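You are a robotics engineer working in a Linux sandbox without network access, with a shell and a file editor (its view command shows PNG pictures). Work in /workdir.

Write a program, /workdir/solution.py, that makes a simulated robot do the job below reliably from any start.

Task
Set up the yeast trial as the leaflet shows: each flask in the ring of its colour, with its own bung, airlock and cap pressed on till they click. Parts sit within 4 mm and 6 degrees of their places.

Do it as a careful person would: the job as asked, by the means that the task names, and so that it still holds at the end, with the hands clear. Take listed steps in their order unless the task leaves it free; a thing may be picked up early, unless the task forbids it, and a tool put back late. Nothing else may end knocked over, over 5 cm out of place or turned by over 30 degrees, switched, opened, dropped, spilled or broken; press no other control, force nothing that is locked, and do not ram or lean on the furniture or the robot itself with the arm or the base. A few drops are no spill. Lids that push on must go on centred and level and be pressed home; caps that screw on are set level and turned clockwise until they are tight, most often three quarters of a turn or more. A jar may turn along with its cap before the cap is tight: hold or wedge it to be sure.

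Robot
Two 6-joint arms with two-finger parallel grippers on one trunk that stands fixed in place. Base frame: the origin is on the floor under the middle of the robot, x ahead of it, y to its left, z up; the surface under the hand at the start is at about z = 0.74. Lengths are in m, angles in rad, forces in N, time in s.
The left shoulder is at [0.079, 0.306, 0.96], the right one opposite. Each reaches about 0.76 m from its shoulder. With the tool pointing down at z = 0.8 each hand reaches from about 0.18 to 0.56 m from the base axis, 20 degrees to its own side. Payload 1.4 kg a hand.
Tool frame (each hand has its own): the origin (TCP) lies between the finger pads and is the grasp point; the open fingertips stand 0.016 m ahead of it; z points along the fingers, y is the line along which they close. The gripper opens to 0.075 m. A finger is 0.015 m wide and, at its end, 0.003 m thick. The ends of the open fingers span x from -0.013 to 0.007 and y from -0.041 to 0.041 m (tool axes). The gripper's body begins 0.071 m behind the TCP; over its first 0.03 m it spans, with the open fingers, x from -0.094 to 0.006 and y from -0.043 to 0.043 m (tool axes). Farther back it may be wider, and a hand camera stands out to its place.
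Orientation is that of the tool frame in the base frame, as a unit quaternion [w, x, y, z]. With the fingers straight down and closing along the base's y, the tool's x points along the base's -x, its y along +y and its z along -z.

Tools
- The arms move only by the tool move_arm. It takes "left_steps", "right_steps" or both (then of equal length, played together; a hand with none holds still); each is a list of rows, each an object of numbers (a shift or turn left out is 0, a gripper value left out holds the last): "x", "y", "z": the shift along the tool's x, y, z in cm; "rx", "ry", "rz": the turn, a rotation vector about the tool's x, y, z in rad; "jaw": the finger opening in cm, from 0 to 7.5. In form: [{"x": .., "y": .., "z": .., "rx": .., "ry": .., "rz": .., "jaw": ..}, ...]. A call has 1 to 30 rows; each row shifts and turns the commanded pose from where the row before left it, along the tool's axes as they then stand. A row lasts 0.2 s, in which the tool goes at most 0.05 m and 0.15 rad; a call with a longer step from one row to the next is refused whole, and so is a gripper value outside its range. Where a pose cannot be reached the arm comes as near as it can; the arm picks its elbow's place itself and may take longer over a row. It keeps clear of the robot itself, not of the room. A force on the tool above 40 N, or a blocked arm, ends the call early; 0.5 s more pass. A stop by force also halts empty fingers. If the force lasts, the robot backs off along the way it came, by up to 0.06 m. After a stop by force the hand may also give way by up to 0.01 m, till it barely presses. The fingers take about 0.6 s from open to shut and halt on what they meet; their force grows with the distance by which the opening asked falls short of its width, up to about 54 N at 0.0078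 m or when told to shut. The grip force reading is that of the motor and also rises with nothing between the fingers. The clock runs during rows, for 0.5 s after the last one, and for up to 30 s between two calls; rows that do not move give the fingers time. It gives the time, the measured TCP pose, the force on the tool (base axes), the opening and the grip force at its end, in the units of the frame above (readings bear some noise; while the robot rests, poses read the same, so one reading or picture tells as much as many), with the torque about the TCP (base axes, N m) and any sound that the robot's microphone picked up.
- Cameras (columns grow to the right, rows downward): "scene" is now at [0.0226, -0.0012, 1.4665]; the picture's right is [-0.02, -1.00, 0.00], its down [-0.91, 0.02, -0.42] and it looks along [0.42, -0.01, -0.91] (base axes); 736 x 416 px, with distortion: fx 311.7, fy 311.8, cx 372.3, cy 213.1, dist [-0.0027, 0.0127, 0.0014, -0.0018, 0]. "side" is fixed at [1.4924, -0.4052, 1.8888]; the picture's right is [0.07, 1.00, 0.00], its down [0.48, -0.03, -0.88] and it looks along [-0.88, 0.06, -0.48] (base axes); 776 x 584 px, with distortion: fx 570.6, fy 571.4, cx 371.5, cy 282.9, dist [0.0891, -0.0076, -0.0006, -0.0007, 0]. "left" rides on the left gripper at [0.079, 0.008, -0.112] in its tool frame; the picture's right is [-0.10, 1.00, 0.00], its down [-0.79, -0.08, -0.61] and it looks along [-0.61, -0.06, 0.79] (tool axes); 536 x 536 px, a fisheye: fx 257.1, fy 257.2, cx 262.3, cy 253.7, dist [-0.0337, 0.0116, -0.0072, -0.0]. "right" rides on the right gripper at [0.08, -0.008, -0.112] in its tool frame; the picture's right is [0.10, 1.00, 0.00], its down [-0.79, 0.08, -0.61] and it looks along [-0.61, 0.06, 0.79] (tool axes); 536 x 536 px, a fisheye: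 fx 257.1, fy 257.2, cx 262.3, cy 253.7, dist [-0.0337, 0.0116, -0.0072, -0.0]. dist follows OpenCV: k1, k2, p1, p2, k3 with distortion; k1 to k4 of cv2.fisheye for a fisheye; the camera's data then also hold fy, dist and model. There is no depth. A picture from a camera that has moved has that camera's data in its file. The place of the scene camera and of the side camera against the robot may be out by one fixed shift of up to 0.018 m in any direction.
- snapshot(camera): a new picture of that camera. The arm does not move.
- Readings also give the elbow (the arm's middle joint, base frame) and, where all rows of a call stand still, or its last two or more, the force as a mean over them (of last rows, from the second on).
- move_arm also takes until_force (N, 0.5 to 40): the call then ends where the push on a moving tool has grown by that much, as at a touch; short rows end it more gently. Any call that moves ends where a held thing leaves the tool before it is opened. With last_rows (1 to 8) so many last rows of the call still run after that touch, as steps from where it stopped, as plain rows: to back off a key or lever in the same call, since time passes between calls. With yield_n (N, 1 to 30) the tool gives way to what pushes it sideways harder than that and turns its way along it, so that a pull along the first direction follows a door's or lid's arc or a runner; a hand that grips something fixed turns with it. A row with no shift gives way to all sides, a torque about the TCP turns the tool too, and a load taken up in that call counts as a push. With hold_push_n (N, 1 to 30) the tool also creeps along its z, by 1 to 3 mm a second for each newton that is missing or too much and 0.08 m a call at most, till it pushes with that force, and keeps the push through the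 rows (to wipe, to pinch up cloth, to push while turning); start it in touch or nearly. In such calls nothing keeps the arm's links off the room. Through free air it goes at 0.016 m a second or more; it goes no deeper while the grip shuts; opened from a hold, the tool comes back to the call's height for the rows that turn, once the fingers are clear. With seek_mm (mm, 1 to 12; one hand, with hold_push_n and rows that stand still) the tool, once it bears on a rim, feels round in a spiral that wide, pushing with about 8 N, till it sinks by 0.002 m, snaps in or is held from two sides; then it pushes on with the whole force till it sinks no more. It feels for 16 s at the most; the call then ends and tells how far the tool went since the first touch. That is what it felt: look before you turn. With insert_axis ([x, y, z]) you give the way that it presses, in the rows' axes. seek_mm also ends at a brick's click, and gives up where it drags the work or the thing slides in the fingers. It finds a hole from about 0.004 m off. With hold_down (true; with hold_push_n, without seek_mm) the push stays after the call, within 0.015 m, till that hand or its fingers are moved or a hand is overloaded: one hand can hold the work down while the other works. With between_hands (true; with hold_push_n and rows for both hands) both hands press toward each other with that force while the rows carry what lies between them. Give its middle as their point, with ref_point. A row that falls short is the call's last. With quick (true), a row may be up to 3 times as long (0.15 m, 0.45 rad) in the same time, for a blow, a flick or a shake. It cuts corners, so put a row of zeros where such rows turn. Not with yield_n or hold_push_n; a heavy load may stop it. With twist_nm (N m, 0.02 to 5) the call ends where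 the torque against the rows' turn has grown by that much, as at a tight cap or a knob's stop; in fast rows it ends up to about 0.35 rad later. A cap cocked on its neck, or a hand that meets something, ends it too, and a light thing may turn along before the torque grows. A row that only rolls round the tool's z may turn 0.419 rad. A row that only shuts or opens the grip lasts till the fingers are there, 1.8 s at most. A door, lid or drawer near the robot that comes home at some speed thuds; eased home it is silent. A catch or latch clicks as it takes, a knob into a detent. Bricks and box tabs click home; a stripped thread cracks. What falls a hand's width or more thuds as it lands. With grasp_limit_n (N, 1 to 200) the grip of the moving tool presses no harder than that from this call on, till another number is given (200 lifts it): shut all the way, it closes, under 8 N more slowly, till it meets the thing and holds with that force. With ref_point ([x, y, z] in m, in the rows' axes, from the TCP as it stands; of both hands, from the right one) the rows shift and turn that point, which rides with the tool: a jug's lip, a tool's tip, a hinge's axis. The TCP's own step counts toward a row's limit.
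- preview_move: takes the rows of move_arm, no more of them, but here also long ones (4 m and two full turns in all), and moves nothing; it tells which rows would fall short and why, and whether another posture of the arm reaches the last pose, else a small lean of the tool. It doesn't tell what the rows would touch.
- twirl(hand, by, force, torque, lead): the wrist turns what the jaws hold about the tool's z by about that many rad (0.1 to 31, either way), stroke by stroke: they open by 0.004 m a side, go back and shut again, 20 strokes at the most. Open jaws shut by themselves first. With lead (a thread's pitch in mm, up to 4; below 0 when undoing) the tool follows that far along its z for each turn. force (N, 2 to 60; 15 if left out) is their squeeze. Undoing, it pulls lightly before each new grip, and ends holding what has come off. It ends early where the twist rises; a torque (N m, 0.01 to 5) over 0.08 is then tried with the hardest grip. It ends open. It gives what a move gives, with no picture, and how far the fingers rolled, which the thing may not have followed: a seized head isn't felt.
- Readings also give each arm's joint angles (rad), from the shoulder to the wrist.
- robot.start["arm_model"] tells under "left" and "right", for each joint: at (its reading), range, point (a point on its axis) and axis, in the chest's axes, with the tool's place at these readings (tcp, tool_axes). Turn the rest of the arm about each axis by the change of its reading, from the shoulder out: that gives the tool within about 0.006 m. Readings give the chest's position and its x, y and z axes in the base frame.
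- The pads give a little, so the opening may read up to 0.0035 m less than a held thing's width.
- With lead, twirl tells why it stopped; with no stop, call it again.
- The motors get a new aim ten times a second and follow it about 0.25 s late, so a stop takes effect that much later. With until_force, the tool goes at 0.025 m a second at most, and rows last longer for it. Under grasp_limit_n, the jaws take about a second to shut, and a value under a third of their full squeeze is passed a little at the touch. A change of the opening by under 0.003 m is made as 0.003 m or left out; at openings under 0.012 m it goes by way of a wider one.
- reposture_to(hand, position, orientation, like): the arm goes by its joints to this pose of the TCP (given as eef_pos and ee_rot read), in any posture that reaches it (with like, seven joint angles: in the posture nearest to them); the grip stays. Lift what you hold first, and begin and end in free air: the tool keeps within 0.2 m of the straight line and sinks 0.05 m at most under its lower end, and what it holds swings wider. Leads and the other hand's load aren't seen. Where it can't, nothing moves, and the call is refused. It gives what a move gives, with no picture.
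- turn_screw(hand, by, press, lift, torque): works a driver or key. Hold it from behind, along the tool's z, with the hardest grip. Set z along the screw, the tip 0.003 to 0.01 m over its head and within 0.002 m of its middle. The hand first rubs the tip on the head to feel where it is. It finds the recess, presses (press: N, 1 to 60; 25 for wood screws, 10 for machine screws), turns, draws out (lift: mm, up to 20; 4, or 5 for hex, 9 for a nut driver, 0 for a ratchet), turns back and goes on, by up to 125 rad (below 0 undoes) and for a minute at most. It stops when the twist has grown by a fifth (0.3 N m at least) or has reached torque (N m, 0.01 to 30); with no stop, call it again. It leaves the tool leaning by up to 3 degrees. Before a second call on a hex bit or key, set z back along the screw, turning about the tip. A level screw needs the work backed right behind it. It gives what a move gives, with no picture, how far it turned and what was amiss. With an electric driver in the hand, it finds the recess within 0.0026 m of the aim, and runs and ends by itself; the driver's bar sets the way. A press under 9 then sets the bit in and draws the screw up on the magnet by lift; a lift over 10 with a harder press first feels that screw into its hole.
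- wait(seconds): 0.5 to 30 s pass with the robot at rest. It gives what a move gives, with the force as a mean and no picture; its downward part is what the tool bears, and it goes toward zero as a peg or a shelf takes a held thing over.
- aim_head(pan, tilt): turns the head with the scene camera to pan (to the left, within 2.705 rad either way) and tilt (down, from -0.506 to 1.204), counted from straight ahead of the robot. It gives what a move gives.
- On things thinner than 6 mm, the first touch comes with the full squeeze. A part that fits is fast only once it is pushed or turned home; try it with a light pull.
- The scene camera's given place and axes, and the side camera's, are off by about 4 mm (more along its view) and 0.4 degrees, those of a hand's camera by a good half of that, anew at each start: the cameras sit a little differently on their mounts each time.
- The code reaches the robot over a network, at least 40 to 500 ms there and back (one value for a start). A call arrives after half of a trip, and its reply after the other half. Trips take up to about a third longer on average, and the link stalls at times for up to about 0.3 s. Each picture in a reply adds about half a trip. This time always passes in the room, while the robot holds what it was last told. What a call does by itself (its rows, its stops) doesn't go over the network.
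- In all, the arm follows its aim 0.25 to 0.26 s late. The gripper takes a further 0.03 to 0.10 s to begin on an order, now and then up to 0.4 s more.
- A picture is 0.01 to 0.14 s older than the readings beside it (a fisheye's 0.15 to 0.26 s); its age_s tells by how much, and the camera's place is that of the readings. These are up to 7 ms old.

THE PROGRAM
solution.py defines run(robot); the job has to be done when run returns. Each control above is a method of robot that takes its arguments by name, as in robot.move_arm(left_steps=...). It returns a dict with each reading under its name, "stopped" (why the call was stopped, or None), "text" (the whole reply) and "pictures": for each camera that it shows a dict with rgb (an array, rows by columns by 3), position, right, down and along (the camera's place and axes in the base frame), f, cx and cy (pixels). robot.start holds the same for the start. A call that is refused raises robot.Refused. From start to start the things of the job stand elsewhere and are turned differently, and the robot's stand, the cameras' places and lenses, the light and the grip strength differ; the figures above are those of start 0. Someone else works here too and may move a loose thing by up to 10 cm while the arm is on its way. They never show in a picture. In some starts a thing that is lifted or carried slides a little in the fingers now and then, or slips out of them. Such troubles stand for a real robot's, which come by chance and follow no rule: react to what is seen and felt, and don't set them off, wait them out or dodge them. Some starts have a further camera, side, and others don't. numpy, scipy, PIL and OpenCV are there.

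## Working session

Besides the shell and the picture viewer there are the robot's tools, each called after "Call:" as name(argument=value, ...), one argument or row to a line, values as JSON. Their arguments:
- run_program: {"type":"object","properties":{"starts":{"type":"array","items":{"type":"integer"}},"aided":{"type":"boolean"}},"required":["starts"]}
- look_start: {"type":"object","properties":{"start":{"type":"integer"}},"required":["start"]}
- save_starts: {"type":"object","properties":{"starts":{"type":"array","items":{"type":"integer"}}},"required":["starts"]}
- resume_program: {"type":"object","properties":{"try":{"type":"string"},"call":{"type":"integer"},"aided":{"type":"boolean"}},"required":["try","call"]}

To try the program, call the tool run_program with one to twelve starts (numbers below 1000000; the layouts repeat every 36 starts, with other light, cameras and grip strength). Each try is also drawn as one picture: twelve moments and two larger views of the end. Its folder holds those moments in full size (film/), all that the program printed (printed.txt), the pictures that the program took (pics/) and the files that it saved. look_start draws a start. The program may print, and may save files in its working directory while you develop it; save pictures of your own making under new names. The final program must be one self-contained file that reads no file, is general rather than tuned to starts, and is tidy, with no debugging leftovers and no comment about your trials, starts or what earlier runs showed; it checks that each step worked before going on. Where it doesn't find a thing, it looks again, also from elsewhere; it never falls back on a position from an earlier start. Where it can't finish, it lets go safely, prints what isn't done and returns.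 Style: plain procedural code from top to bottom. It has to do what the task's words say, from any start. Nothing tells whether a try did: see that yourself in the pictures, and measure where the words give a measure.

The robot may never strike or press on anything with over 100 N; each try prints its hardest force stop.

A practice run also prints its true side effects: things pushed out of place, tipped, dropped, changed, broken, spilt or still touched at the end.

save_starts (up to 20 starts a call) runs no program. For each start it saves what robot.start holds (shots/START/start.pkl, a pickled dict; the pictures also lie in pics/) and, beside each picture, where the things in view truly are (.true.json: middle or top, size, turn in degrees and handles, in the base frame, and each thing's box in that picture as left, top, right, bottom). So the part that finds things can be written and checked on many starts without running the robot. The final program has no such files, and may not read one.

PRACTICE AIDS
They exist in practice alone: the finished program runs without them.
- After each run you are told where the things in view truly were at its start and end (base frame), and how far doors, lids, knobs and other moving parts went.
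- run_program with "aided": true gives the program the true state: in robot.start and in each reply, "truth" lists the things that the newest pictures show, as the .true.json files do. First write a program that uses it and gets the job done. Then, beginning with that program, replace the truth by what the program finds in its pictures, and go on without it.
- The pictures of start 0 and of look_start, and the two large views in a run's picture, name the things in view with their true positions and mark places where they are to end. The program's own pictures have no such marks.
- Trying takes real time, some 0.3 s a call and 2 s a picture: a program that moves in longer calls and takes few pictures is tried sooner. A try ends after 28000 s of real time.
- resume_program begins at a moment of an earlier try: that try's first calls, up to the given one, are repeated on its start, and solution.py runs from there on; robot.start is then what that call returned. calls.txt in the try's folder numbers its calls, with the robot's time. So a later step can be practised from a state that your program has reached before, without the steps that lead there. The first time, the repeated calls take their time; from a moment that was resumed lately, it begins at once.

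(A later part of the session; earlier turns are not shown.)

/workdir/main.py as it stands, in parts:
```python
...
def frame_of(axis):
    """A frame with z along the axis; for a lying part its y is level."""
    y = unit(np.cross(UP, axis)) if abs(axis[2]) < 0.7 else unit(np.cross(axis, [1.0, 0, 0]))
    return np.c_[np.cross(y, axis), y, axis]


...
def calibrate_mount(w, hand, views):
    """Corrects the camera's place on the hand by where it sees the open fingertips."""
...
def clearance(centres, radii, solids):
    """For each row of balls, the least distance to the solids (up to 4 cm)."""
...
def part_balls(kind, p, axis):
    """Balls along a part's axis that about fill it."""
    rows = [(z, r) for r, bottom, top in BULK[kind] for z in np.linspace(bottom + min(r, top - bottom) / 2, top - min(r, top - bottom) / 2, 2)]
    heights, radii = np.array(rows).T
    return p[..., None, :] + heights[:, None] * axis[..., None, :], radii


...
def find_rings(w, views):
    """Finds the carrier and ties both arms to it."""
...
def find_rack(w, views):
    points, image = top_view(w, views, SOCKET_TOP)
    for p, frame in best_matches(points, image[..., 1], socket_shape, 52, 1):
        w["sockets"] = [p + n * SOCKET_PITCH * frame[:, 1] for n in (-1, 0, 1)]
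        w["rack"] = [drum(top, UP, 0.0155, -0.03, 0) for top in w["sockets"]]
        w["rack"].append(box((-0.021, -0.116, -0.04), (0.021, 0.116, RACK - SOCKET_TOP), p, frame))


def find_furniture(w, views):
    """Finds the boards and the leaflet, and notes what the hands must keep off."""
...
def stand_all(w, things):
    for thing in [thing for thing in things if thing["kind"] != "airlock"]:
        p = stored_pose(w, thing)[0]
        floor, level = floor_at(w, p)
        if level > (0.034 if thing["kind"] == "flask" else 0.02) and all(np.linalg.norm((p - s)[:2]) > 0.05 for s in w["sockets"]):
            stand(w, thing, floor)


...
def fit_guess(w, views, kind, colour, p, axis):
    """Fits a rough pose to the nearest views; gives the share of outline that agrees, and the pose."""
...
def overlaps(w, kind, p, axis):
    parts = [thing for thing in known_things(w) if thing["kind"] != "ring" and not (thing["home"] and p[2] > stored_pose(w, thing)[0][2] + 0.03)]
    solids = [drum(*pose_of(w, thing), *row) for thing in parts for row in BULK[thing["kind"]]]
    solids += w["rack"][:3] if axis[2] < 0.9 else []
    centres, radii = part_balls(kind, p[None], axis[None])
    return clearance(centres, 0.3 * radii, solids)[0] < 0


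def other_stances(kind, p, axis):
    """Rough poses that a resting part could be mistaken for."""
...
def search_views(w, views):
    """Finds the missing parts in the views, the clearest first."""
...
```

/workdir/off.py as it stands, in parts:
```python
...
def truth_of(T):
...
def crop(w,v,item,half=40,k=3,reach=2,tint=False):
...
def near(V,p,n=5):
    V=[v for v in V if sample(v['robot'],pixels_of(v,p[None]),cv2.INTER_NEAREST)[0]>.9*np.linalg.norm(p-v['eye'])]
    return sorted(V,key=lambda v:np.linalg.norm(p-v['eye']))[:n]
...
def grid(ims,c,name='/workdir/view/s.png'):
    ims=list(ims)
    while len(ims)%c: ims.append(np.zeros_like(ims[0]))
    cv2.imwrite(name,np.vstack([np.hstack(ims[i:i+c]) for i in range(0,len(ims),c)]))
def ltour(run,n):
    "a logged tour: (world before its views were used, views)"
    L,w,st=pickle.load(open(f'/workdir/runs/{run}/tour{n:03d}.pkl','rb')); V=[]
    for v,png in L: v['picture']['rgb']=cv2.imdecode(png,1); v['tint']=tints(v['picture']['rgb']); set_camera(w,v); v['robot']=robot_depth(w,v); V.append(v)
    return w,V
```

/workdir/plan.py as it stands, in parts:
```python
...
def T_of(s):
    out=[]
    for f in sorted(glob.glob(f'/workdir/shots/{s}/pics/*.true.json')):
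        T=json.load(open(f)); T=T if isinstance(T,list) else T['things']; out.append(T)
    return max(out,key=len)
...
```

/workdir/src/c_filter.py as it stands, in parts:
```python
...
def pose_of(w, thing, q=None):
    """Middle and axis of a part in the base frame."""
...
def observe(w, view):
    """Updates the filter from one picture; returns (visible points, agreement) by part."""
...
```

```bash
cd /workdir && cat src/i_act.py; cat devlib.py; cat stub.py
```

```text
# ---------------------------------------------------------------- handling

def must(done, what):
    if not done:
        raise Trouble(what)


def grip_pose(w, move):
    tool, axes = holding_poses(*move["grip"][:2], *pose_of(w, move["thing"]), np.array([move["spin"]]))
    return tool[0, 0], axes[0, 0]


def holds(w, thing):
    return w["gap"][thing["hand"]] > 0.6 * WIDTH[thing["kind"]]


def grasp(w, move):
    """Closes in on a part, looking on the way, and takes hold of it."""
    hand, thing = move["hand"], move["thing"]
    planned = pose_of(w, thing)
    rest(w, OTHER[hand])
    set_jaw(w, hand, move["gap"])
    tool, axes = grip_pose(w, move)
    travel(w, hand, solve_joints(w, hand, tool - BACK_OFF * axes[:, 2], axes)[0])
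    for back, after in ((BACK_OFF, 0.025), (0.025, 0.002), (0.002, 0)):
        look(w, hand, thing)
        p, axis = pose_of(w, thing)
        must(np.linalg.norm(p - planned[0]) < 0.007 and axis @ planned[1] > np.cos(12 * DEG), "the part has shifted")
        tool, axes = grip_pose(w, move)
        must(glide(w, hand, tool - after * axes[:, 2], axes, 0.008), "the hand met something")
    settle(w, hand, tool, axes, 1.2 * MM)
    must(np.linalg.norm(tool_pose(w, hand)[0] - tool) < 0.005, "the hand did not get to the part")
    set_jaw(w, hand, 0.0, grasp_limit_n=SQUEEZE[thing["kind"]])
    take_reading(w, w["robot"].wait(seconds=0.8))
    must(abs(w["gap"][hand] - WIDTH[thing["kind"]] + 0.002) < 0.005, "the fingers missed the part")
    tool, axes = tool_pose(w, hand)
    doubt = np.sqrt(np.trace(state_rows(w, thing)[3:] @ w["cov"] @ state_rows(w, thing)[3:].T))
    set_thing(w, thing, (p - tool) @ axes * [1, 0, 1], unit(axis @ axes * [1, 0, 1]), np.array([1.2, 0.7, 1.2]) * MM, doubt + 0.4 * DEG)
    thing.update(hand=hand, origin=(p, axis), gap=move["gap"], placed=False)


def lift(w, thing):
    hand = thing["hand"]
    shift_aim(w, hand, w["aim"][hand] - WEIGHT[thing["kind"]] * strain(w, hand, w["q"][hand], pose_of(w, thing)[0]))
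    tool, axes = tool_pose(w, hand)
    must(glide(w, hand, tool + LIFT[thing["kind"]] * UP, axes, 0.01) and holds(w, thing), "the part did not come up")
    look(w, hand, thing)


def carrying_pose(w, thing, p, axis):
    """The tool pose nearest to the present one at which the held part has this pose."""
    now_p, now_axis = pose_of(w, thing)
    tool, axes = tool_pose(w, thing["hand"])
    swing = turn(np.cross(now_axis, axis))
    return p + swing @ (tool - now_p), swing @ axes


def move_part(w, thing, p, axis, pace):
    must(glide(w, thing["hand"], *carrying_pose(w, thing, p, axis), pace) and holds(w, thing), "the part was not carried there")


def carry(w, thing, goal):
    """Brings a held part over a goal pose, or over its seat."""
    hand, grip = thing["hand"], [v[None] for v in stored_pose(w, thing)]
    cost, spins, gaps = rate_grips(w, hand, thing, grip, *goal) if goal else rate_seating(w, hand, thing, grip)
    must(np.isfinite(cost[0]), "the grip does not reach")
    tool, axes = holding_poses(*grip, *(goal or seat_of(w, thing)), spins)
    travel(w, hand, solve_joints(w, hand, tool[0, 0] + LIFT[thing["kind"]] * UP, axes[0, 0])[0])
    must(holds(w, thing), "the part slipped out")
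    thing["gap"] = gaps[0]


def lag(w, hand):
    """How far the tool is above its commanded pose."""
    return np.diff(chain(hand, np.array([w["aim"][hand], w["read"][hand]]))[0][:, 2])[0]


def lower(w, thing, p, axis):
    """Lets a part down along the plumb line through p till it bears on something; gives its height over p."""
    hand = thing["hand"]
    limit = lag(w, hand) + 0.004 + TOUCH * give(w, hand, w["q"][hand], p)
    for _ in range(18):
        height = pose_of(w, thing)[0][2] - p[2]
        if lag(w, hand) > limit or height < -0.006:
            break
        move_part(w, thing, p + (height - 0.004) * UP, axis, 0.003)
    return height


def ease_in(w, thing):
    """Leans lightly on a part that has caught at the mouth of its seat; gives its height over the seat."""
    hand, (p, axis) = thing["hand"], pose_of(w, thing)
    aim = solve_joints(w, hand, *carrying_pose(w, thing, p - 0.004 * UP, axis))[0] + w["read"][hand] - w["q"][hand]
    shift_aim(w, hand, aim + LIGHT_PUSH * strain(w, hand, aim, p))
    relax(w, hand)
    return pose_of(w, thing)[0][2] - seat_of(w, thing)[0][2]


def draw_off(w, hand, reach=BACK_OFF):
    """Takes a hand a little way off: back along its fingers, or more upward where that leaves more room."""
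    tool, axes = tool_pose(w, hand)
    shares = [1] if held_by(w, hand) else [0, 0.5, 1]
    ways = [straight_joints(w, hand, tool + reach * unit(share * UP - (1 - share) * axes[:, 2]), axes) for share in shares]
    rooms = [room_along(w, hand, joints, solids_of(w, hand)).mean() - (margin < -0.12) - 0.005 * share
             for share, (joints, margin) in zip(shares, ways)]
    if max(rooms) > -0.5:
        follow(w, hand, ways[int(np.argmax(rooms))][0], 0.012)


def release(w, thing):
    """Opens the hand without strain and draws it back."""
    hand = thing["hand"]
    relax(w, hand)
    p, axis = pose_of(w, thing)
    set_jaw(w, hand, thing["gap"])
    thing["hand"] = None
    set_thing(w, thing, p, axis, 2 * MM, 2 * DEG)
    draw_off(w, hand)


def put_down(w, thing, goal):
    hand = thing["hand"]
    carry(w, thing, goal)
    move_part(w, thing, goal[0] + 0.008 * UP, goal[1], 0.008)
    lower(w, thing, *goal)
    release(w, thing)
    look(w, hand, thing)


def line_up(w, thing, height, offset):
    """Holds a part over its seat, with its lower end on the seat's axis."""
    foot = BULK[thing["kind"]][0, 1]
    for _ in range(5):
        (p, axis), (seat, upright) = pose_of(w, thing), seat_of(w, thing)
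        miss = p + foot * axis - (seat + foot * upright + height * UP + offset)
        if np.linalg.norm(miss[:2]) < 0.7 * MM and abs(miss[2]) < 0.003 and axis @ upright > np.cos(DEG):
            break
        move_part(w, thing, seat + height * UP + offset, upright, 0.006)


def insert(w, thing):
    """Sets a held part into its seat as far as it goes freely, watched by both cameras; gives the cameras."""
    hand, kind, base = thing["hand"], thing["kind"], base_of(w, thing)
    carry(w, thing, None)
    loosen_carrier(w, 0.7 * MM, 0.2 * DEG)
    look(w, hand, thing, base)
    seat, axis = seat_of(w, thing)
    move_part(w, thing, seat + (DEPTH[kind] + 0.014) * UP, axis, 0.008)
    watched = watch(w, OTHER[hand], seat + max(BULK[kind][0, 1] + DEPTH[kind], -0.02) * UP)
    cameras = [OTHER[hand], hand] if watched else [hand]
    for attempt in range(5):
        offset = 0.0015 * np.sqrt(attempt) * spin(2, 2.4 * attempt)[:, 0]
        for camera in cameras:
            look(w, camera, thing, base)
        line_up(w, thing, DEPTH[kind] + 0.006, offset)
        look(w, cameras[0], thing, base)
        line_up(w, thing, DEPTH[kind] + 0.005, offset)
        seat, axis = seat_of(w, thing)
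        height = lower(w, thing, seat + offset, axis)
        entered = 0.005 if kind == "flask" else DEPTH[kind] - 0.005
        if kind != "flask" and height > entered:
            height = ease_in(w, thing)
        thing["doubted"] = height < -0.005
        if height < entered and not thing["doubted"]:
            return cameras
        p, axis = pose_of(w, thing)
        move_part(w, thing, p * [1, 1, 0] + (seat[2] + DEPTH[kind] + 0.018) * UP, axis, 0.006)
        must(not thing["doubted"], "the %(colour)s %(kind)s met nothing" % thing)
        allow_shift(w, [thing, base])
    raise Trouble("the %(colour)s %(kind)s does not go in" % thing)


def press(w, thing):
    """Pushes a held part straight down, in ever harder pulses, till it clicks; tells whether it did."""
    hand, clicks = thing["hand"], w["clicks"]
    relax(w, hand)
    set_jaw(w, hand, 0.0, grasp_limit_n=PRESS_SQUEEZE)
    seat = np.r_[pose_of(w, thing)[0][:2], seat_of(w, thing)[0][2]]
    home = solve_joints(w, hand, *carrying_pose(w, thing, seat, UP))[0] + w["read"][hand] - w["q"][hand]
    per_newton = strain(w, hand, home, seat)
    went = shift_aim(w, hand, home + LIGHT_PUSH * per_newton)
    for peak in np.unique(np.minimum(PEAKS, MOST_GIVE / give(w, hand, home, seat))):
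        miss = pose_of(w, thing)[0] - seat
        if w["clicks"] > clicks or not went or max(np.linalg.norm(miss[:2]), -miss[2]) > 0.008:
            break
        rise = np.linspace(LIGHT_PUSH, peak, 2 + int((peak - LIGHT_PUSH) / 2.7))
        went = send(w, hand, home + np.r_[rise[1:], peak, rise[::-1]][:, None] * per_newton)
    relax(w, hand)
    return w["clicks"] > clicks


def tie_to_seat(w, thing):
    """Tells the filter that a part is home: a flask level on the plate, any other part in line with the one below."""
    if thing["kind"] == "flask":
        return stand(w, thing, PLATE)
    base = state_rows(w, base_of(w, thing))
    rows = (state_rows(w, thing) - base - SEAT[thing["kind"]] * np.eye(6, k=3) @ base)[:5]
    miss = np.concatenate(seat_of(w, thing)) - np.concatenate(pose_of(w, thing))
    return constrain(w, rows, miss[:5], np.r_[0.3 * MM, 0.3 * MM, 0.6 * MM, 0.3 * DEG, 0.3 * DEG])


def carry_out(w, move):
    """Does one planned move, and notes how far the part has got."""
    hand, thing = move["hand"], move["thing"]
    cameras, in_place = [hand], thing["placed"]
    grasp(w, move)
    if not in_place:
        lift(w, thing)
        if move["goal"]:
            return put_down(w, thing, move["goal"])
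        cameras = insert(w, thing)
    clicked = thing["kind"] != "flask" and press(w, thing)
    release(w, thing)
    thing.update(placed=True, home=clicked)
    loosen_carrier(w, 1.5 * MM, 0.3 * DEG)
    if clicked:
        tie_to_seat(w, thing)
    for camera in cameras:
        look(w, camera, thing, base_of(w, thing))
    thing["placed"] = clicked or sits_in_seat(w, thing)
    must(thing["placed"], "the %(colour)s %(kind)s is not in its seat" % thing)
    if thing["kind"] == "flask":
        thing["home"] = True
        tie_to_seat(w, thing)
    elif not clicked:
        thing["home"] = thing["failures"] > 1 and pose_of(w, thing)[0][2] - seat_of(w, thing)[0][2] < 0.6 * MM
        must(thing["home"], "the %(colour)s %(kind)s did not click" % thing)
    return None


# ---------------------------------------------------------------- the job

def put_back(w, thing):
    """Sets a held part down where it came from, if it rested well there, or else on a free spot."""
    hand, grip = thing["hand"], [v[None] for v in stored_pose(w, thing)]
    goals = sorted(free_spots(w, thing), key=lambda goal: np.linalg.norm(goal[0] - pose_of(w, thing)[0]))
    for goal in [thing["origin"]] * bool(oddness(thing["kind"], *thing["origin"]) < 0.06) + goals:
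        room = clearance(*part_balls(thing["kind"], goal[0][None] + 0.01 * UP, goal[1][None]), solids_of(w, hand))[0]
        if room > -0.008 and np.isfinite(rate_grips(w, hand, thing, grip, *goal)[0][0]):
            return put_down(w, thing, goal)
    raise Trouble("no place to put the %(colour)s %(kind)s down" % thing)


def free_hand(w, hand):
    """Empties a hand after a step that failed, and takes it to rest."""
    thing = held_by(w, hand)
    if thing and not holds(w, thing):
        set_thing(w, thing, *pose_of(w, thing), 0.01, 0.1)
        thing.update(hand=None, known=False, doubted=False)
        relax(w, hand)
    elif not thing and w["gap"][hand] < 0.042:
        relax(w, hand)
        set_jaw(w, hand, w["gap"][hand] + 0.012)
    if room_along(w, hand, w["q"][hand][None], solids_of(w, hand))[0] < 0.02:
        draw_off(w, hand)
    if held_by(w, hand):
        doubted, thing["doubted"] = thing["doubted"], False
        put_back(w, thing)
        thing["doubted"] |= doubted
    rest(w, hand)


def recover(w):
    """Frees both hands, the empty one first; tells whether that worked."""
    for _ in range(4):
        troubles = 0
        for hand in sorted(HANDS, key=lambda hand: held_by(w, hand) is not None):
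            try:
                free_hand(w, hand)
            except Trouble as trouble:
                print("While freeing the hands:", trouble)
                troubles += 1
        if not troubles:
            return True
    return False


def let_go(w):
    """The last resort: lowers what is still held straight down till it rests, and opens."""
    for thing in [thing for thing in known_things(w) if thing["hand"]]:
        hand, free = thing["hand"], lag(w, thing["hand"])
        for _ in range(50):
            tool, axes = tool_pose(w, hand)
            if lag(w, hand) - free > 0.009 or not follow(w, hand, straight_joints(w, hand, tool - 0.006 * UP, axes)[0], 0.003):
                break
        release(w, thing)


def next_move(w, waiting):
    """The move to do next: parts that only need pressing, then the far seats before the near ones."""
    side = min(HANDS, key=lambda hand: sum(np.linalg.norm(pose_of(w, thing)[0] - shoulder(hand)) for thing in waiting))
    moves = []
    for rank, thing in enumerate(sorted(waiting, key=lambda t: -np.linalg.norm(seat_of(w, t)[0] - shoulder(side)) - t["placed"])):
        moves.append((plan_move(w, thing), 1.2 * rank + 0.5 * thing["failures"]))
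        if moves[-1][0]["cost"] + moves[-1][1] < 1.2 * rank + 2:
            break
    move = min(moves, key=lambda move: move[0]["cost"] + move[1])[0]
    for thing in waiting:
        if np.isinf(move["cost"]):
            move = plan_clearing(w, thing)
    if np.isinf(move["cost"]):
        for thing in waiting:
            thing["doubted"] = True
        raise Trouble("no %(kind)s can be taken" % waiting[0])
    return move


def do_stage(w, kind):
    """Brings all three parts of a kind home."""
    for _ in range(MOST_MOVES):
        waiting = [w["things"][kind, colour] for colour in COLOURS if not w["things"][kind, colour]["home"]]
        if not waiting:
            return
        move = None
        try:
            if any(thing["doubted"] for thing in known_things(w)) or not all(thing["known"] for thing in waiting):
                search(w)
            waiting = [thing for thing in waiting if thing["known"]]
            must(waiting, "a %s was not found" % kind)
            move = next_move(w, waiting)
            carry_out(w, move)
        except Trouble as trouble:
            print("Trying again:", trouble)
            if move:
                move["thing"]["failures"] += 1
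            must(recover(w), "the hands could not be freed")
    raise Trouble("too many tries")


def run(robot):
    w = new_world(robot)
    try:
        survey(w)
        for kind in ORDER:
            do_stage(w, kind)
    except Trouble as trouble:
        print("Stopped:", trouble)
    if not recover(w):
        let_go(w)
    undone = ["%s %s" % key[::-1] for key in itertools.product(ORDER, COLOURS) if not w["things"][key]["home"]]
    print("Not done: " + ", ".join(undone) if undone else "All three flasks are set up.")
"dev wrapper: logs calls, truth and views; checkpoints"
import sys,pickle,os,time,traceback; sys.path.insert(0,'/workdir')
import numpy as np, main
from main import *
from off import truth_of,KIND
np.set_printoptions(precision=2,suppress=True,linewidth=200)
LOG=open('log.txt','a',buffering=1)
CALLS=open('c.txt','a',buffering=1)
def log(*a): print(*a,file=LOG)
class Rob:
    def __init__(s,robot,n=0): s.r=robot; s.start=robot.start; s.Refused=robot.Refused; s.n=n; s.truth={}; s.calls=[]; s.w=None; s.active=None
    def moved(s,r):
        for t in r['truth']:
            if t['name'] in KIND or t['name'] in('flask carrier','parts board'):
                old=s.truth.setdefault(t['name'],[]); c=np.array(t['centre']); d=min([np.linalg.norm((c-o)[:2]) for o in old],default=0)
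                held=KIND.get(t['name'],1)==s.active or len(old)<(3 if t['name'] in KIND else 2 if 'board' in t['name'] else 1) and d>.1
                if d>.006 and s.n>40 and not held: log(f"MOVED#{s.n} {t['name']} {d*1000:.0f}mm {t['centre']} tilt {t['tilt']}")
                if d>.002 or not old: old.append(c)
    def __getattr__(s,name):
        def f(**kw):
            r=getattr(s.r,name)(**kw); s.n+=1
            ex=[l[:260] for l in r['text'].split('\n') if l.strip() and not l.startswith(('time','left_','right_','chest','head','left joints','right joints','elbow','stops so far'))]
            if name!='snapshot' and (ex or r.get('stopped')): log(f'  #{s.n} {name}',ex)
            if r.get('truth'): s.last=r['truth']; s.moved(r)
            if name in('move_arm','wait'): print(s.n,name,{k:len(v) if 'steps' in k else v for k,v in kw.items()},r['time'],*[f"{h[0]} {r[h+'_eef_pos']} g{r[h+'_opening']} f{r[h+'_finger_force']} F{r[h+'_wrist_force']}" for h in HANDS if name=='wait' or h+'_steps' in kw],ex,file=CALLS)
            s.calls.append((s.n,name,kw,{k:v for k,v in r.items() if k not in('pictures','truth')},None if s.w is None else {h:s.w['aim'][h].copy() for h in HANDS}))
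            return r
        return f
def tr(w,thing):
    "truth entry nearest to the estimate"
    T=[t for t in getattr(w['robot'],'last',[]) if KIND.get(t['name'])==thing['kind']]; p=pose_of(w,thing)[0]
    return min(T,key=lambda t:np.linalg.norm(t['centre']-p),default=None)
def save(w,tag):
    r=w['robot']; pickle.dump((w|dict(robot=None),r.n),open(f'ck_{tag}.pkl','wb')); log('CK',tag)
def restore(robot,path):
    w,n=pickle.load(open('/workdir/runs/'+path,'rb')); w.setdefault('evidence',[]); w['robot']=Rob(robot,n); w['robot'].w=w; return w
FULL=True
_observe=main.observe
def overlay(w,view,tag=''):
    im=cv2.resize(np.ascontiguousarray(view['picture']['rgb'][:,:,::-1]),None,fx=2,fy=2,interpolation=cv2.INTER_CUBIC); sc=scene_of(w,view)
    for k,(n,a) in view.get('fits',{}).items():
        e=find_edges(view,sc[k],sc.values(),2) if k in sc else None
        if e:
            for u,o,g in zip(e['pixels'],e['offset'],e['found']): cv2.circle(im,tuple((u*2+.5).round().astype(int).tolist()),1,(0,255,0) if g and abs(o)<1.2 else (255,0,255) if g else (0,0,0),-1)
    cv2.putText(im,tag,(5,30),0,1,(255,255,255),2); return im
_look=main.look; _tv=main.take_view; _ob=main.observe; LAST={}
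def take_view(w,hand):
    LAST['v']=_tv(w,hand); return LAST['v']
main.take_view=take_view
def ts(w,t):
    x=tr(w,t); return x and (x['centre'],x['tilt'])
def rel(w,t): return np.r_[(pose_of(w,t)[0]-seat_of(w,t)[0])*1000,(pose_of(w,t)[1]-seat_of(w,t)[1])[:2]/DEG].round(1)
def look(w,hand,*wanted):
    old=[stored_pose(w,t) for t in wanted]
    try: return _look(w,hand,*wanted)
    finally:
        v=LAST['v']; n=w['robot'].n
        if 'fits' in v:
            pickle.dump(({k:x for k,x in v.items() if k in('hand','q','gap','fits')}|dict(picture={k:x for k,x in v['picture'].items() if k!='rgb'},truth=getattr(w['robot'],'last',None),wanted=[(t['kind'],t['colour']) for t in wanted]),cv2.imencode('.png',v['picture']['rgb'])[1],w|dict(robot=None,cov=w['cov'].astype(np.float32))),open(f'v{n:03d}.pkl','wb'))
            sh=' '.join(f"[{np.linalg.norm(stored_pose(w,t)[0]-o[0])*1000:.1f}mm {np.linalg.norm(stored_pose(w,t)[1]-o[1])/DEG:.1f}d]" for t,o in zip(wanted,old))
            log(f'  look#{n} {hand[0]}',' '.join(f"{k[0][0]}{k[1][0]}{c}/{a:.2f}" for k,(c,a) in v['fits'].items() if c>=25 and a<.3 or any(w['things'][k] is t for t in wanted)),sh,ts(w,wanted[0]) if wanted else '')
main.look=look
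def force(w,h):
    r=w['reply']; return np.array(r.get(h+'_mean force',r[h+'_wrist_force']))
def wrap(name,before=None,after=None):
    f=getattr(main,name)
    def g(w,*a,**k):
        if before: before(w,*a,**k)
        r=f(w,*a,**k)
        if after: after(w,r,*a,**k)
        return r
    setattr(main,name,g)
def gam(a): return np.degrees(np.arctan2(-a[0],-a[2]))
def nm(t): return t['colour']+' '+t['kind']
def b_co(w,m):
    w['robot'].active=None; save(w,str(w['robot'].n)); t=m['thing']; log(f"== {nm(t)} {m['hand']} gam {gam(m['grip'][1][0]):.0f} cost {m['cost']:.1f} gap {m['gap']*1000:.0f}",'PARK' if m['goal'] else '','PRESSONLY' if t['placed'] else '',f"t={w['reply']['time']}")
wrap('carry_out',b_co,lambda w,r,m:log('  done',m['thing']['home'],rel(w,m['thing']) if not m['goal'] else '',ts(w,m['thing'])))
wrap('grasp',None,lambda w,r,m:setattr(w['robot'],'active',m['thing']['kind']) or log('  grasped',w['gap'][m['hand']],w['reply'][m['hand']+'_finger_force'],((stored_pose(w,m['thing'])[0]-m['grip'][0][0])*1000).round(1)))
wrap('lower',lambda w,t,p,a:log('  lower from',rel(w,t)),lambda w,r,t,p,a:log(f'  lowered {r*1000:.1f}',rel(w,t)))
wrap('ease_in',None,lambda w,r,t:log(f'  EASED {r*1000:.1f}',rel(w,t)))
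def a_press(w,r,t):
    C=[c for c in w['robot'].calls[LAST['n']:]]; h=t['hand']; log('  pressed',r,'Fmax',max(c[3][h+'_wrist_force'][2] for c in C),'calls',len(C),'gap',w['gap'][h],rel(w,t))
def b_press(w,t):
    LAST['n']=len(w['robot'].calls); log('  give',round(give(w,t['hand'],w['q'][t['hand']],pose_of(w,t)[0])*1000,1))
wrap('press',b_press,a_press)
wrap('watch',None,lambda w,r,*a:r or log('  NO WATCH'))
wrap('search',lambda w:log('SEARCH',w['robot'].n,[nm(t) for t in w['things'].values() if t['doubted'] or not t['known']]),lambda w,r:log('  missing',[nm(t) for t in w['things'].values() if not t['known']]))
_tour=main.tour
def tour(w,stops):
    V=_tour(w,stops); pickle.dump(([({k:x for k,x in v.items() if k in('hand','q','gap')}|dict(picture={k:x for k,x in v['picture'].items() if k!='rgb'}),cv2.imencode('.png',v['picture']['rgb'])[1]) for v in V],w|dict(robot=None),w['robot'].start),open(f"tour{w['robot'].n:03d}.pkl",'wb')); return V
main.tour=tour
wrap('survey',None,lambda w,r:log('surveyed; missing',[nm(t) for t in w['things'].values() if not t['known']]))
main.print=lambda *a:log('PRINT',*a)
def dev_run(robot,ck=None):
    try:
        if ck:
            w=restore(robot,ck); nw=main.new_world; main.new_world=lambda r:w; main.survey=lambda w:None; main.run(w['robot'])
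        else:
            r=Rob(robot); nw=main.new_world
            def new_world(rob): rob.w=nw(rob); return rob.w
            main.new_world=new_world; main.run(r)
    except Exception: log(traceback.format_exc()); print('CRASH')
import sys; sys.path.insert(0,'/workdir')
from devlib import dev_run
def run(robot): dev_run(robot)
```

```bash
cd /workdir && cat t15.py; echo ------; cat t16.py; echo -----; cat off.py; echo ----; cat sm.py; cat ed.py
```

```text
"re-run detection on a run's survey tour: python t15.py run..."
from plan import *
for run in sys.argv[1:]:
    f=sorted(glob.glob(f'runs/{run}/tour*'))[0]; w,V=ltour(run,int(f[-7:-4])); w.setdefault('evidence',[]); s=int(run.split('start')[1])%36; tr=truth_of([T_of(s)]); t0=time.time()
    for h in HANDS: calibrate_mount(w,h,[v for v in V if v['hand']==h])
    find_rings(w,V); find_rack(w,V); F=search_views(w,V); ok=find_furniture(w,V); stand_all(w,F); [observe(w,v) for v in V]
    f,th,sh=align(w,tr); out=f'{run} {time.time()-t0:.0f}s {ok}'
    for k in ORDER:
        out+=' |'
        for c in COLOURS:
            t=w['things'][k,c]
            if not t['known']: out+=' MISSING'; continue
            p,a=pose_of(w,t); e=(f(p)-tr[k,c]['centre'])*1000; ti=np.degrees(np.arccos(a[2]))
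            out+=(f" {c[0]}{e.round().astype(int)}{ti:.0f}/{tr[k,c]['tilt']}s{t['score']:.2f}" if abs(e).max()>4 or abs(ti-tr[k,c]['tilt'])>6 or t['score']<.5 else '')
    print(out,flush=True)
------
"stance re-check on all logged first grasp looks"
from plan import *
R=[]
for d in sorted(glob.glob('runs/02[013]_start*'))[int(sys.argv[1])::2]:
    L=open(d+'/log.txt').read().split('\n')
    for i,l in enumerate(L):
        if l.startswith('==') and l.split()[2] in('bung','airlock') and 'PRESSONLY' not in l:
            m=next((x for x in L[i+1:i+4] if x.startswith('  look#')),None)
            if not m: continue
            n=int(re.search(r'#(\d+)',m)[1]); w,v=lv(d[5:],n); key=(l.split()[2],l.split()[1]); t=w['things'][key]; p,a=pose_of(w,t)
            if v['fits'].get(key,(0,0))[1]>.8: continue
            F=[fit_guess(w,[v],*key,*q) for q in [(p,a)]+other_stances(key[0],p,a)]; S=[(s-oddness(key[0],m_,o),o@a>.9) for s,m_,o in F]
            same=max([s for s,k in S if k],default=0); alt=max([s for s,k in S if not k],default=0); R.append(alt-same)
            if alt>same-.03: print(d[5:],n,key,f'{v["fits"].get(key,(0,0))[1]:.2f} same {same:.2f} alt {alt:.2f}',a.round(2),better_stance(w,v,t),m.split(']')[-1],flush=True)
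print(len(R))
-----
import pickle,sys,glob,time; sys.path.insert(0,'/workdir')
from main import *
import main
np.set_printoptions(precision=3,suppress=True,linewidth=200)
KIND={'trial flask':'flask','bored bung':'bung','airlock':'airlock','dust cap':'cap'}
def truth_of(T):
    T=max([t for t in T if t],key=lambda T:sum(t['name'] in KIND or t['name']=='flask carrier' for t in T)); out={}; cnt={}
    for t in T:
        if t['name'] in KIND:
            k=KIND[t['name']]; out[k,COLOURS[cnt.get(k,0)]]=t; cnt[k]=cnt.get(k,0)+1
        if t['name']=='flask carrier':
            y=np.radians(t['yaw'])
            for i,c in enumerate(COLOURS): out['ring',c]=dict(centre=np.array(t['centre'])+(i-1)*.0914*np.array([np.cos(y),np.sin(y),0]),tilt=0,yaw=t['yaw'])
    return out
def load(s):
    st,V,T=pickle.load(open(sorted(glob.glob(f'/workdir/runs/*_start{s}/survey.pkl'))[-1],'rb'))
    w=new_world(type('R',(),dict(start=st)))
    for v in V: v['tint']=tints(v['picture']['rgb']); set_camera(w,v); v['robot']=robot_depth(w,v)
    return w,V,T
def align(w,tr):
    "rigid xy map from my frame to truth, by the known things"
    K=[k for k in tr if w['things'][k]['known'] and k[0]!='ring'] or [k for k in tr if k[0]=='ring']
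    A=np.array([pose_of(w,w['things'][k])[0][:2] for k in K]); B=np.array([tr[k]['centre'][:2] for k in K]); wt=np.ones(len(K))
    for _ in range(6):
        a,b=np.average(A,0,wt),np.average(B,0,wt); H=((A-a).T*wt)@(B-b); th=np.arctan2(H[0,1]-H[1,0],H[0,0]+H[1,1]); R=spin(2,th)
        e=np.linalg.norm((A-a)@R[:2,:2].T+b-B,axis=1); wt=1/(1+(e/.004)**2)
    return lambda p:(p-np.r_[a,0])@R.T+np.r_[b,0],np.degrees(th),(b-a)*1000
def crop(w,v,item,half=40,k=3,reach=2,tint=False):
    kind,colour,p,frame=item; c=pixels_of(v,(p+frame[:,2]*(.04 if kind=='flask' else 0))[None])[0]
    M=np.array([[k,0,k*(half-c[0])],[0,k,k*(half-c[1])]]); src=v['picture']['rgb'][:,:,::-1]
    if tint: src=np.dstack([v['tint'][colour]*255]*3).astype(np.uint8)
    im=cv2.warpAffine(np.ascontiguousarray(src),M,(2*half*k,)*2,flags=cv2.INTER_CUBIC); e=find_edges(v,item,scene_of(w,v).values(),reach)
    if e:
        for u,o,g in zip(e['pixels'],e['offset'],e['found']): cv2.circle(im,tuple((M@np.r_[u,1]).round().astype(int).tolist()),1,(0,255,0) if g and abs(o)<1.2 else (255,0,255) if g else (0,0,0),-1)
        cv2.putText(im,f"{agreement(e):.2f}",(2,14),0,.5,(255,255,255),2)
    return im
def near(V,p,n=5):
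    V=[v for v in V if sample(v['robot'],pixels_of(v,p[None]),cv2.INTER_NEAREST)[0]>.9*np.linalg.norm(p-v['eye'])]
    return sorted(V,key=lambda v:np.linalg.norm(p-v['eye']))[:n]
def loadcal(s):
    w,V,T=load(s); w=pickle.load(open(f'/tmp/w{s}.pkl','rb'))
    for v in V: set_camera(w,v)
    return w,V,T
def mosaic(V,P,pw=2):
    tot=0;W=0
    for v in V:
        (im,),wt=flatten(v,[v['picture']['rgb'].astype(np.float32)],P); tot=tot+im*wt[...,None]**pw; W=W+wt**pw
    return tot/(W[...,None]+1e-6)
def lv(run,n):
    "a logged look: (world after it, view)"
    v,png,w=pickle.load(open(f'/workdir/runs/{run}/v{n:03d}.pkl','rb')); v['picture']['rgb']=cv2.imdecode(png,1); v['tint']=tints(v['picture']['rgb']); set_camera(w,v); v['robot']=robot_depth(w,v); return w,v
def zoom(w,v,key,half=55,k=5,dz=None):
    it=scene_of(w,v)[key]; kind,colour,p,frame=it; c=pixels_of(v,(p+frame[:,2]*(dz if dz is not None else .04 if kind=='flask' else 0))[None])[0]
    M=np.array([[k,0,k*(half-c[0])],[0,k,k*(half-c[1])]]); src=(255*(v['picture']['rgb'][:,:,::-1]/255.)**.7).astype(np.uint8)
    im=cv2.warpAffine(np.ascontiguousarray(src),M,(int(2*half*k),)*2,flags=cv2.INTER_CUBIC); e=find_edges(v,it,scene_of(w,v).values(),2)
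    if e:
        for u,o,g in zip(e['pixels'],e['offset'],e['found']): cv2.circle(im,tuple((M@np.r_[u,1]).round().astype(int).tolist()),2,(0,255,0) if g and abs(o)<.5 else ((255,0,255) if o>0 else (255,255,0)) if g else (0,0,0),-1)
    return im
def grid(ims,c,name='/workdir/view/s.png'):
    ims=list(ims)
    while len(ims)%c: ims.append(np.zeros_like(ims[0]))
    cv2.imwrite(name,np.vstack([np.hstack(ims[i:i+c]) for i in range(0,len(ims),c)]))
def ltour(run,n):
    "a logged tour: (world before its views were used, views)"
    L,w,st=pickle.load(open(f'/workdir/runs/{run}/tour{n:03d}.pkl','rb')); V=[]
    for v,png in L: v['picture']['rgb']=cv2.imdecode(png,1); v['tint']=tints(v['picture']['rgb']); set_camera(w,v); v['robot']=robot_depth(w,v); V.append(v)
    return w,V
----
"summary of a batch: python sm.py 020 [-v]"
import sys,glob,re
for d in sorted(glob.glob(f'/workdir/runs/{sys.argv[1]}_start*'),key=lambda d:int(d.split('start')[1])):
    L=open(d+'/log.txt').read().split('\n'); out=[]; cur=''; n=0
    for l in L:
        if l.startswith('CK'): n=l[3:]
        elif l.startswith('=='):
            p=l.split(); out.append(f" {p[1][0]}{p[2][0]}{p[3][0].upper()}"+('~' if 'PARK' in l else '')+('!' if 'PRESSONLY' in l else ''))
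        elif l.startswith('PRINT'): out.append(f" <@{n} {l[6:].replace('Trying again: ','')}>")
        elif l.startswith('SEARCH'): out.append(' S'+l[7:].replace("'",''))
        elif 'missing' in l and '[]' not in l: out.append(' MISS'+l.split('missing')[1].replace("'",''))
        elif l.startswith('  #'):
            k=l.split()[0]
            for key,tag in (('left the tool','SLIP'),('thud','thud'),('blocked','BLOCK'),('short by','SHORT'),('force','FORCE')):
                if key in l: out.append(f' {tag}{k}')
        elif l.startswith('MOVED'): out.append(' '+' '.join(l.split('[')[0].split()[:1]+l.split('[')[0].split()[-2:]))
        elif l.startswith('Traceback'): out.append(' CRASH '+' | '.join(x.strip() for x in L[-6:]))
        elif 'EASED' in l: out.append('(e'+l.split()[1]+')')
        elif 'NO WATCH' in l: out.append('(nw)')
    s=''.join(out); s=re.sub(r'(<@\d+ [^>]*>)( \1)+',r'\1*',s)
    print(d.split('start')[1]+':',s[:int(sys.argv[2]) if len(sys.argv)>2 else 900])
def sub(f,a,b):
    s=open('/workdir/src/'+f).read(); assert s.count(a)==1,(f,a,s.count(a)); open('/workdir/src/'+f,'w').write(s.replace(a,b))
def between(f,a,b,new):
    s=open('/workdir/src/'+f).read(); i=s.index(a); j=s.index(b,i+1) if b else len(s); open('/workdir/src/'+f,'w').write(s[:i]+new+s[j:])
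```

```bash
cd /workdir && export OPENBLAS_NUM_THREADS=1 && cat > t17.py <<'EOF'
"why was an airlock flipped: python t17.py run colour"
from plan import *
run,c=sys.argv[1:3]
f=sorted(glob.glob(f'runs/{run}/tour*'))[0]; w,V=ltour(run,int(f[-7:-4])); w.setdefault('evidence',[]); s=int(run.split('start')[1])%36; tr=truth_of([T_of(s)])
for h in HANDS: calibrate_mount(w,h,[v for v in V if v['hand']==h])
find_rings(w,V); find_rack(w,V); F=search_views(w,V); ok=find_furniture(w,V); stand_all(w,F); [observe(w,v) for v in V]
t=w['things']['airlock',c]; p,a=pose_of(w,t); print(p,a,t['score'],tr['airlock',c])
t['known']=False
ims=[]
for q in [(p,a)]+other_stances('airlock',p,a):
    s,m,o=fit_guess(w,V,'airlock',c,*q); print(round(s,2),m,o)
    ims+=[crop(w,v,('airlock',c,m,frame_of(o)),50,3) for v in near(V,p)]
grid(ims,5)
EOF
python t17.py 023_start19 blue
```

```text
[ 0.464 -0.306  0.763] [ 0.985 -0.163 -0.052] 0.5236768802228412 {'name': 'airlock', 'centre': [0.51, -0.311, 0.765], 'size': [0.032, 0.032, 0.086], 'yaw': -100.0, 'tilt': 90, 'foot_top_z': [0.746, 0.784], 'box': [7, 283, 26, 313]}
0.56 [ 0.465 -0.307  0.763] [ 0.984 -0.171 -0.042]
0.85 [ 0.499 -0.312  0.763] [-0.985  0.173 -0.011]
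0.86 [ 0.499 -0.313  0.763] [-0.985  0.17  -0.015]
```

View /workdir/view/s.png

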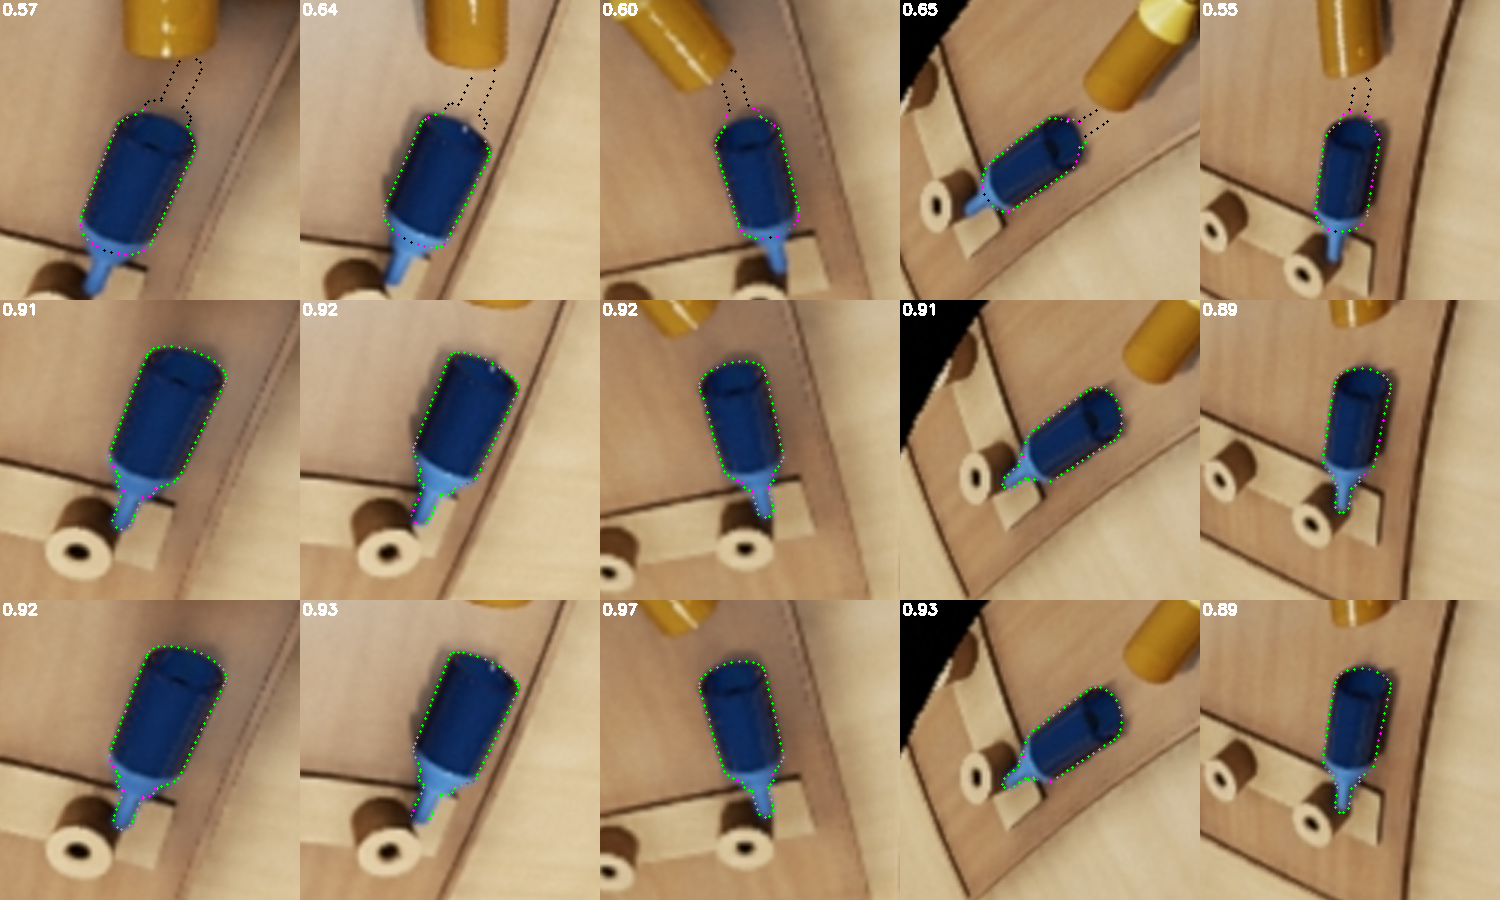

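```bash
cd /workdir && export OPENBLAS_NUM_THREADS=1 && cat >> t17.py <<'EOF'
print(overlaps(w,'airlock',m,o), clearance(part_balls('airlock',m[None],o[None])[0],0.3*part_balls('airlock',m[None],o[None])[1],w['rack'][:3]), w['sockets'])
EOF
python t17.py 023_start19 blue | tail -3
```

```text
0.85 [ 0.499 -0.312  0.763] [-0.985  0.173 -0.011]
0.86 [ 0.499 -0.313  0.763] [-0.985  0.17  -0.015]
True [-0.002] [array([ 0.53 , -0.492,  0.779]), array([ 0.538, -0.412,  0.779]), array([ 0.546, -0.332,  0.779])]
```

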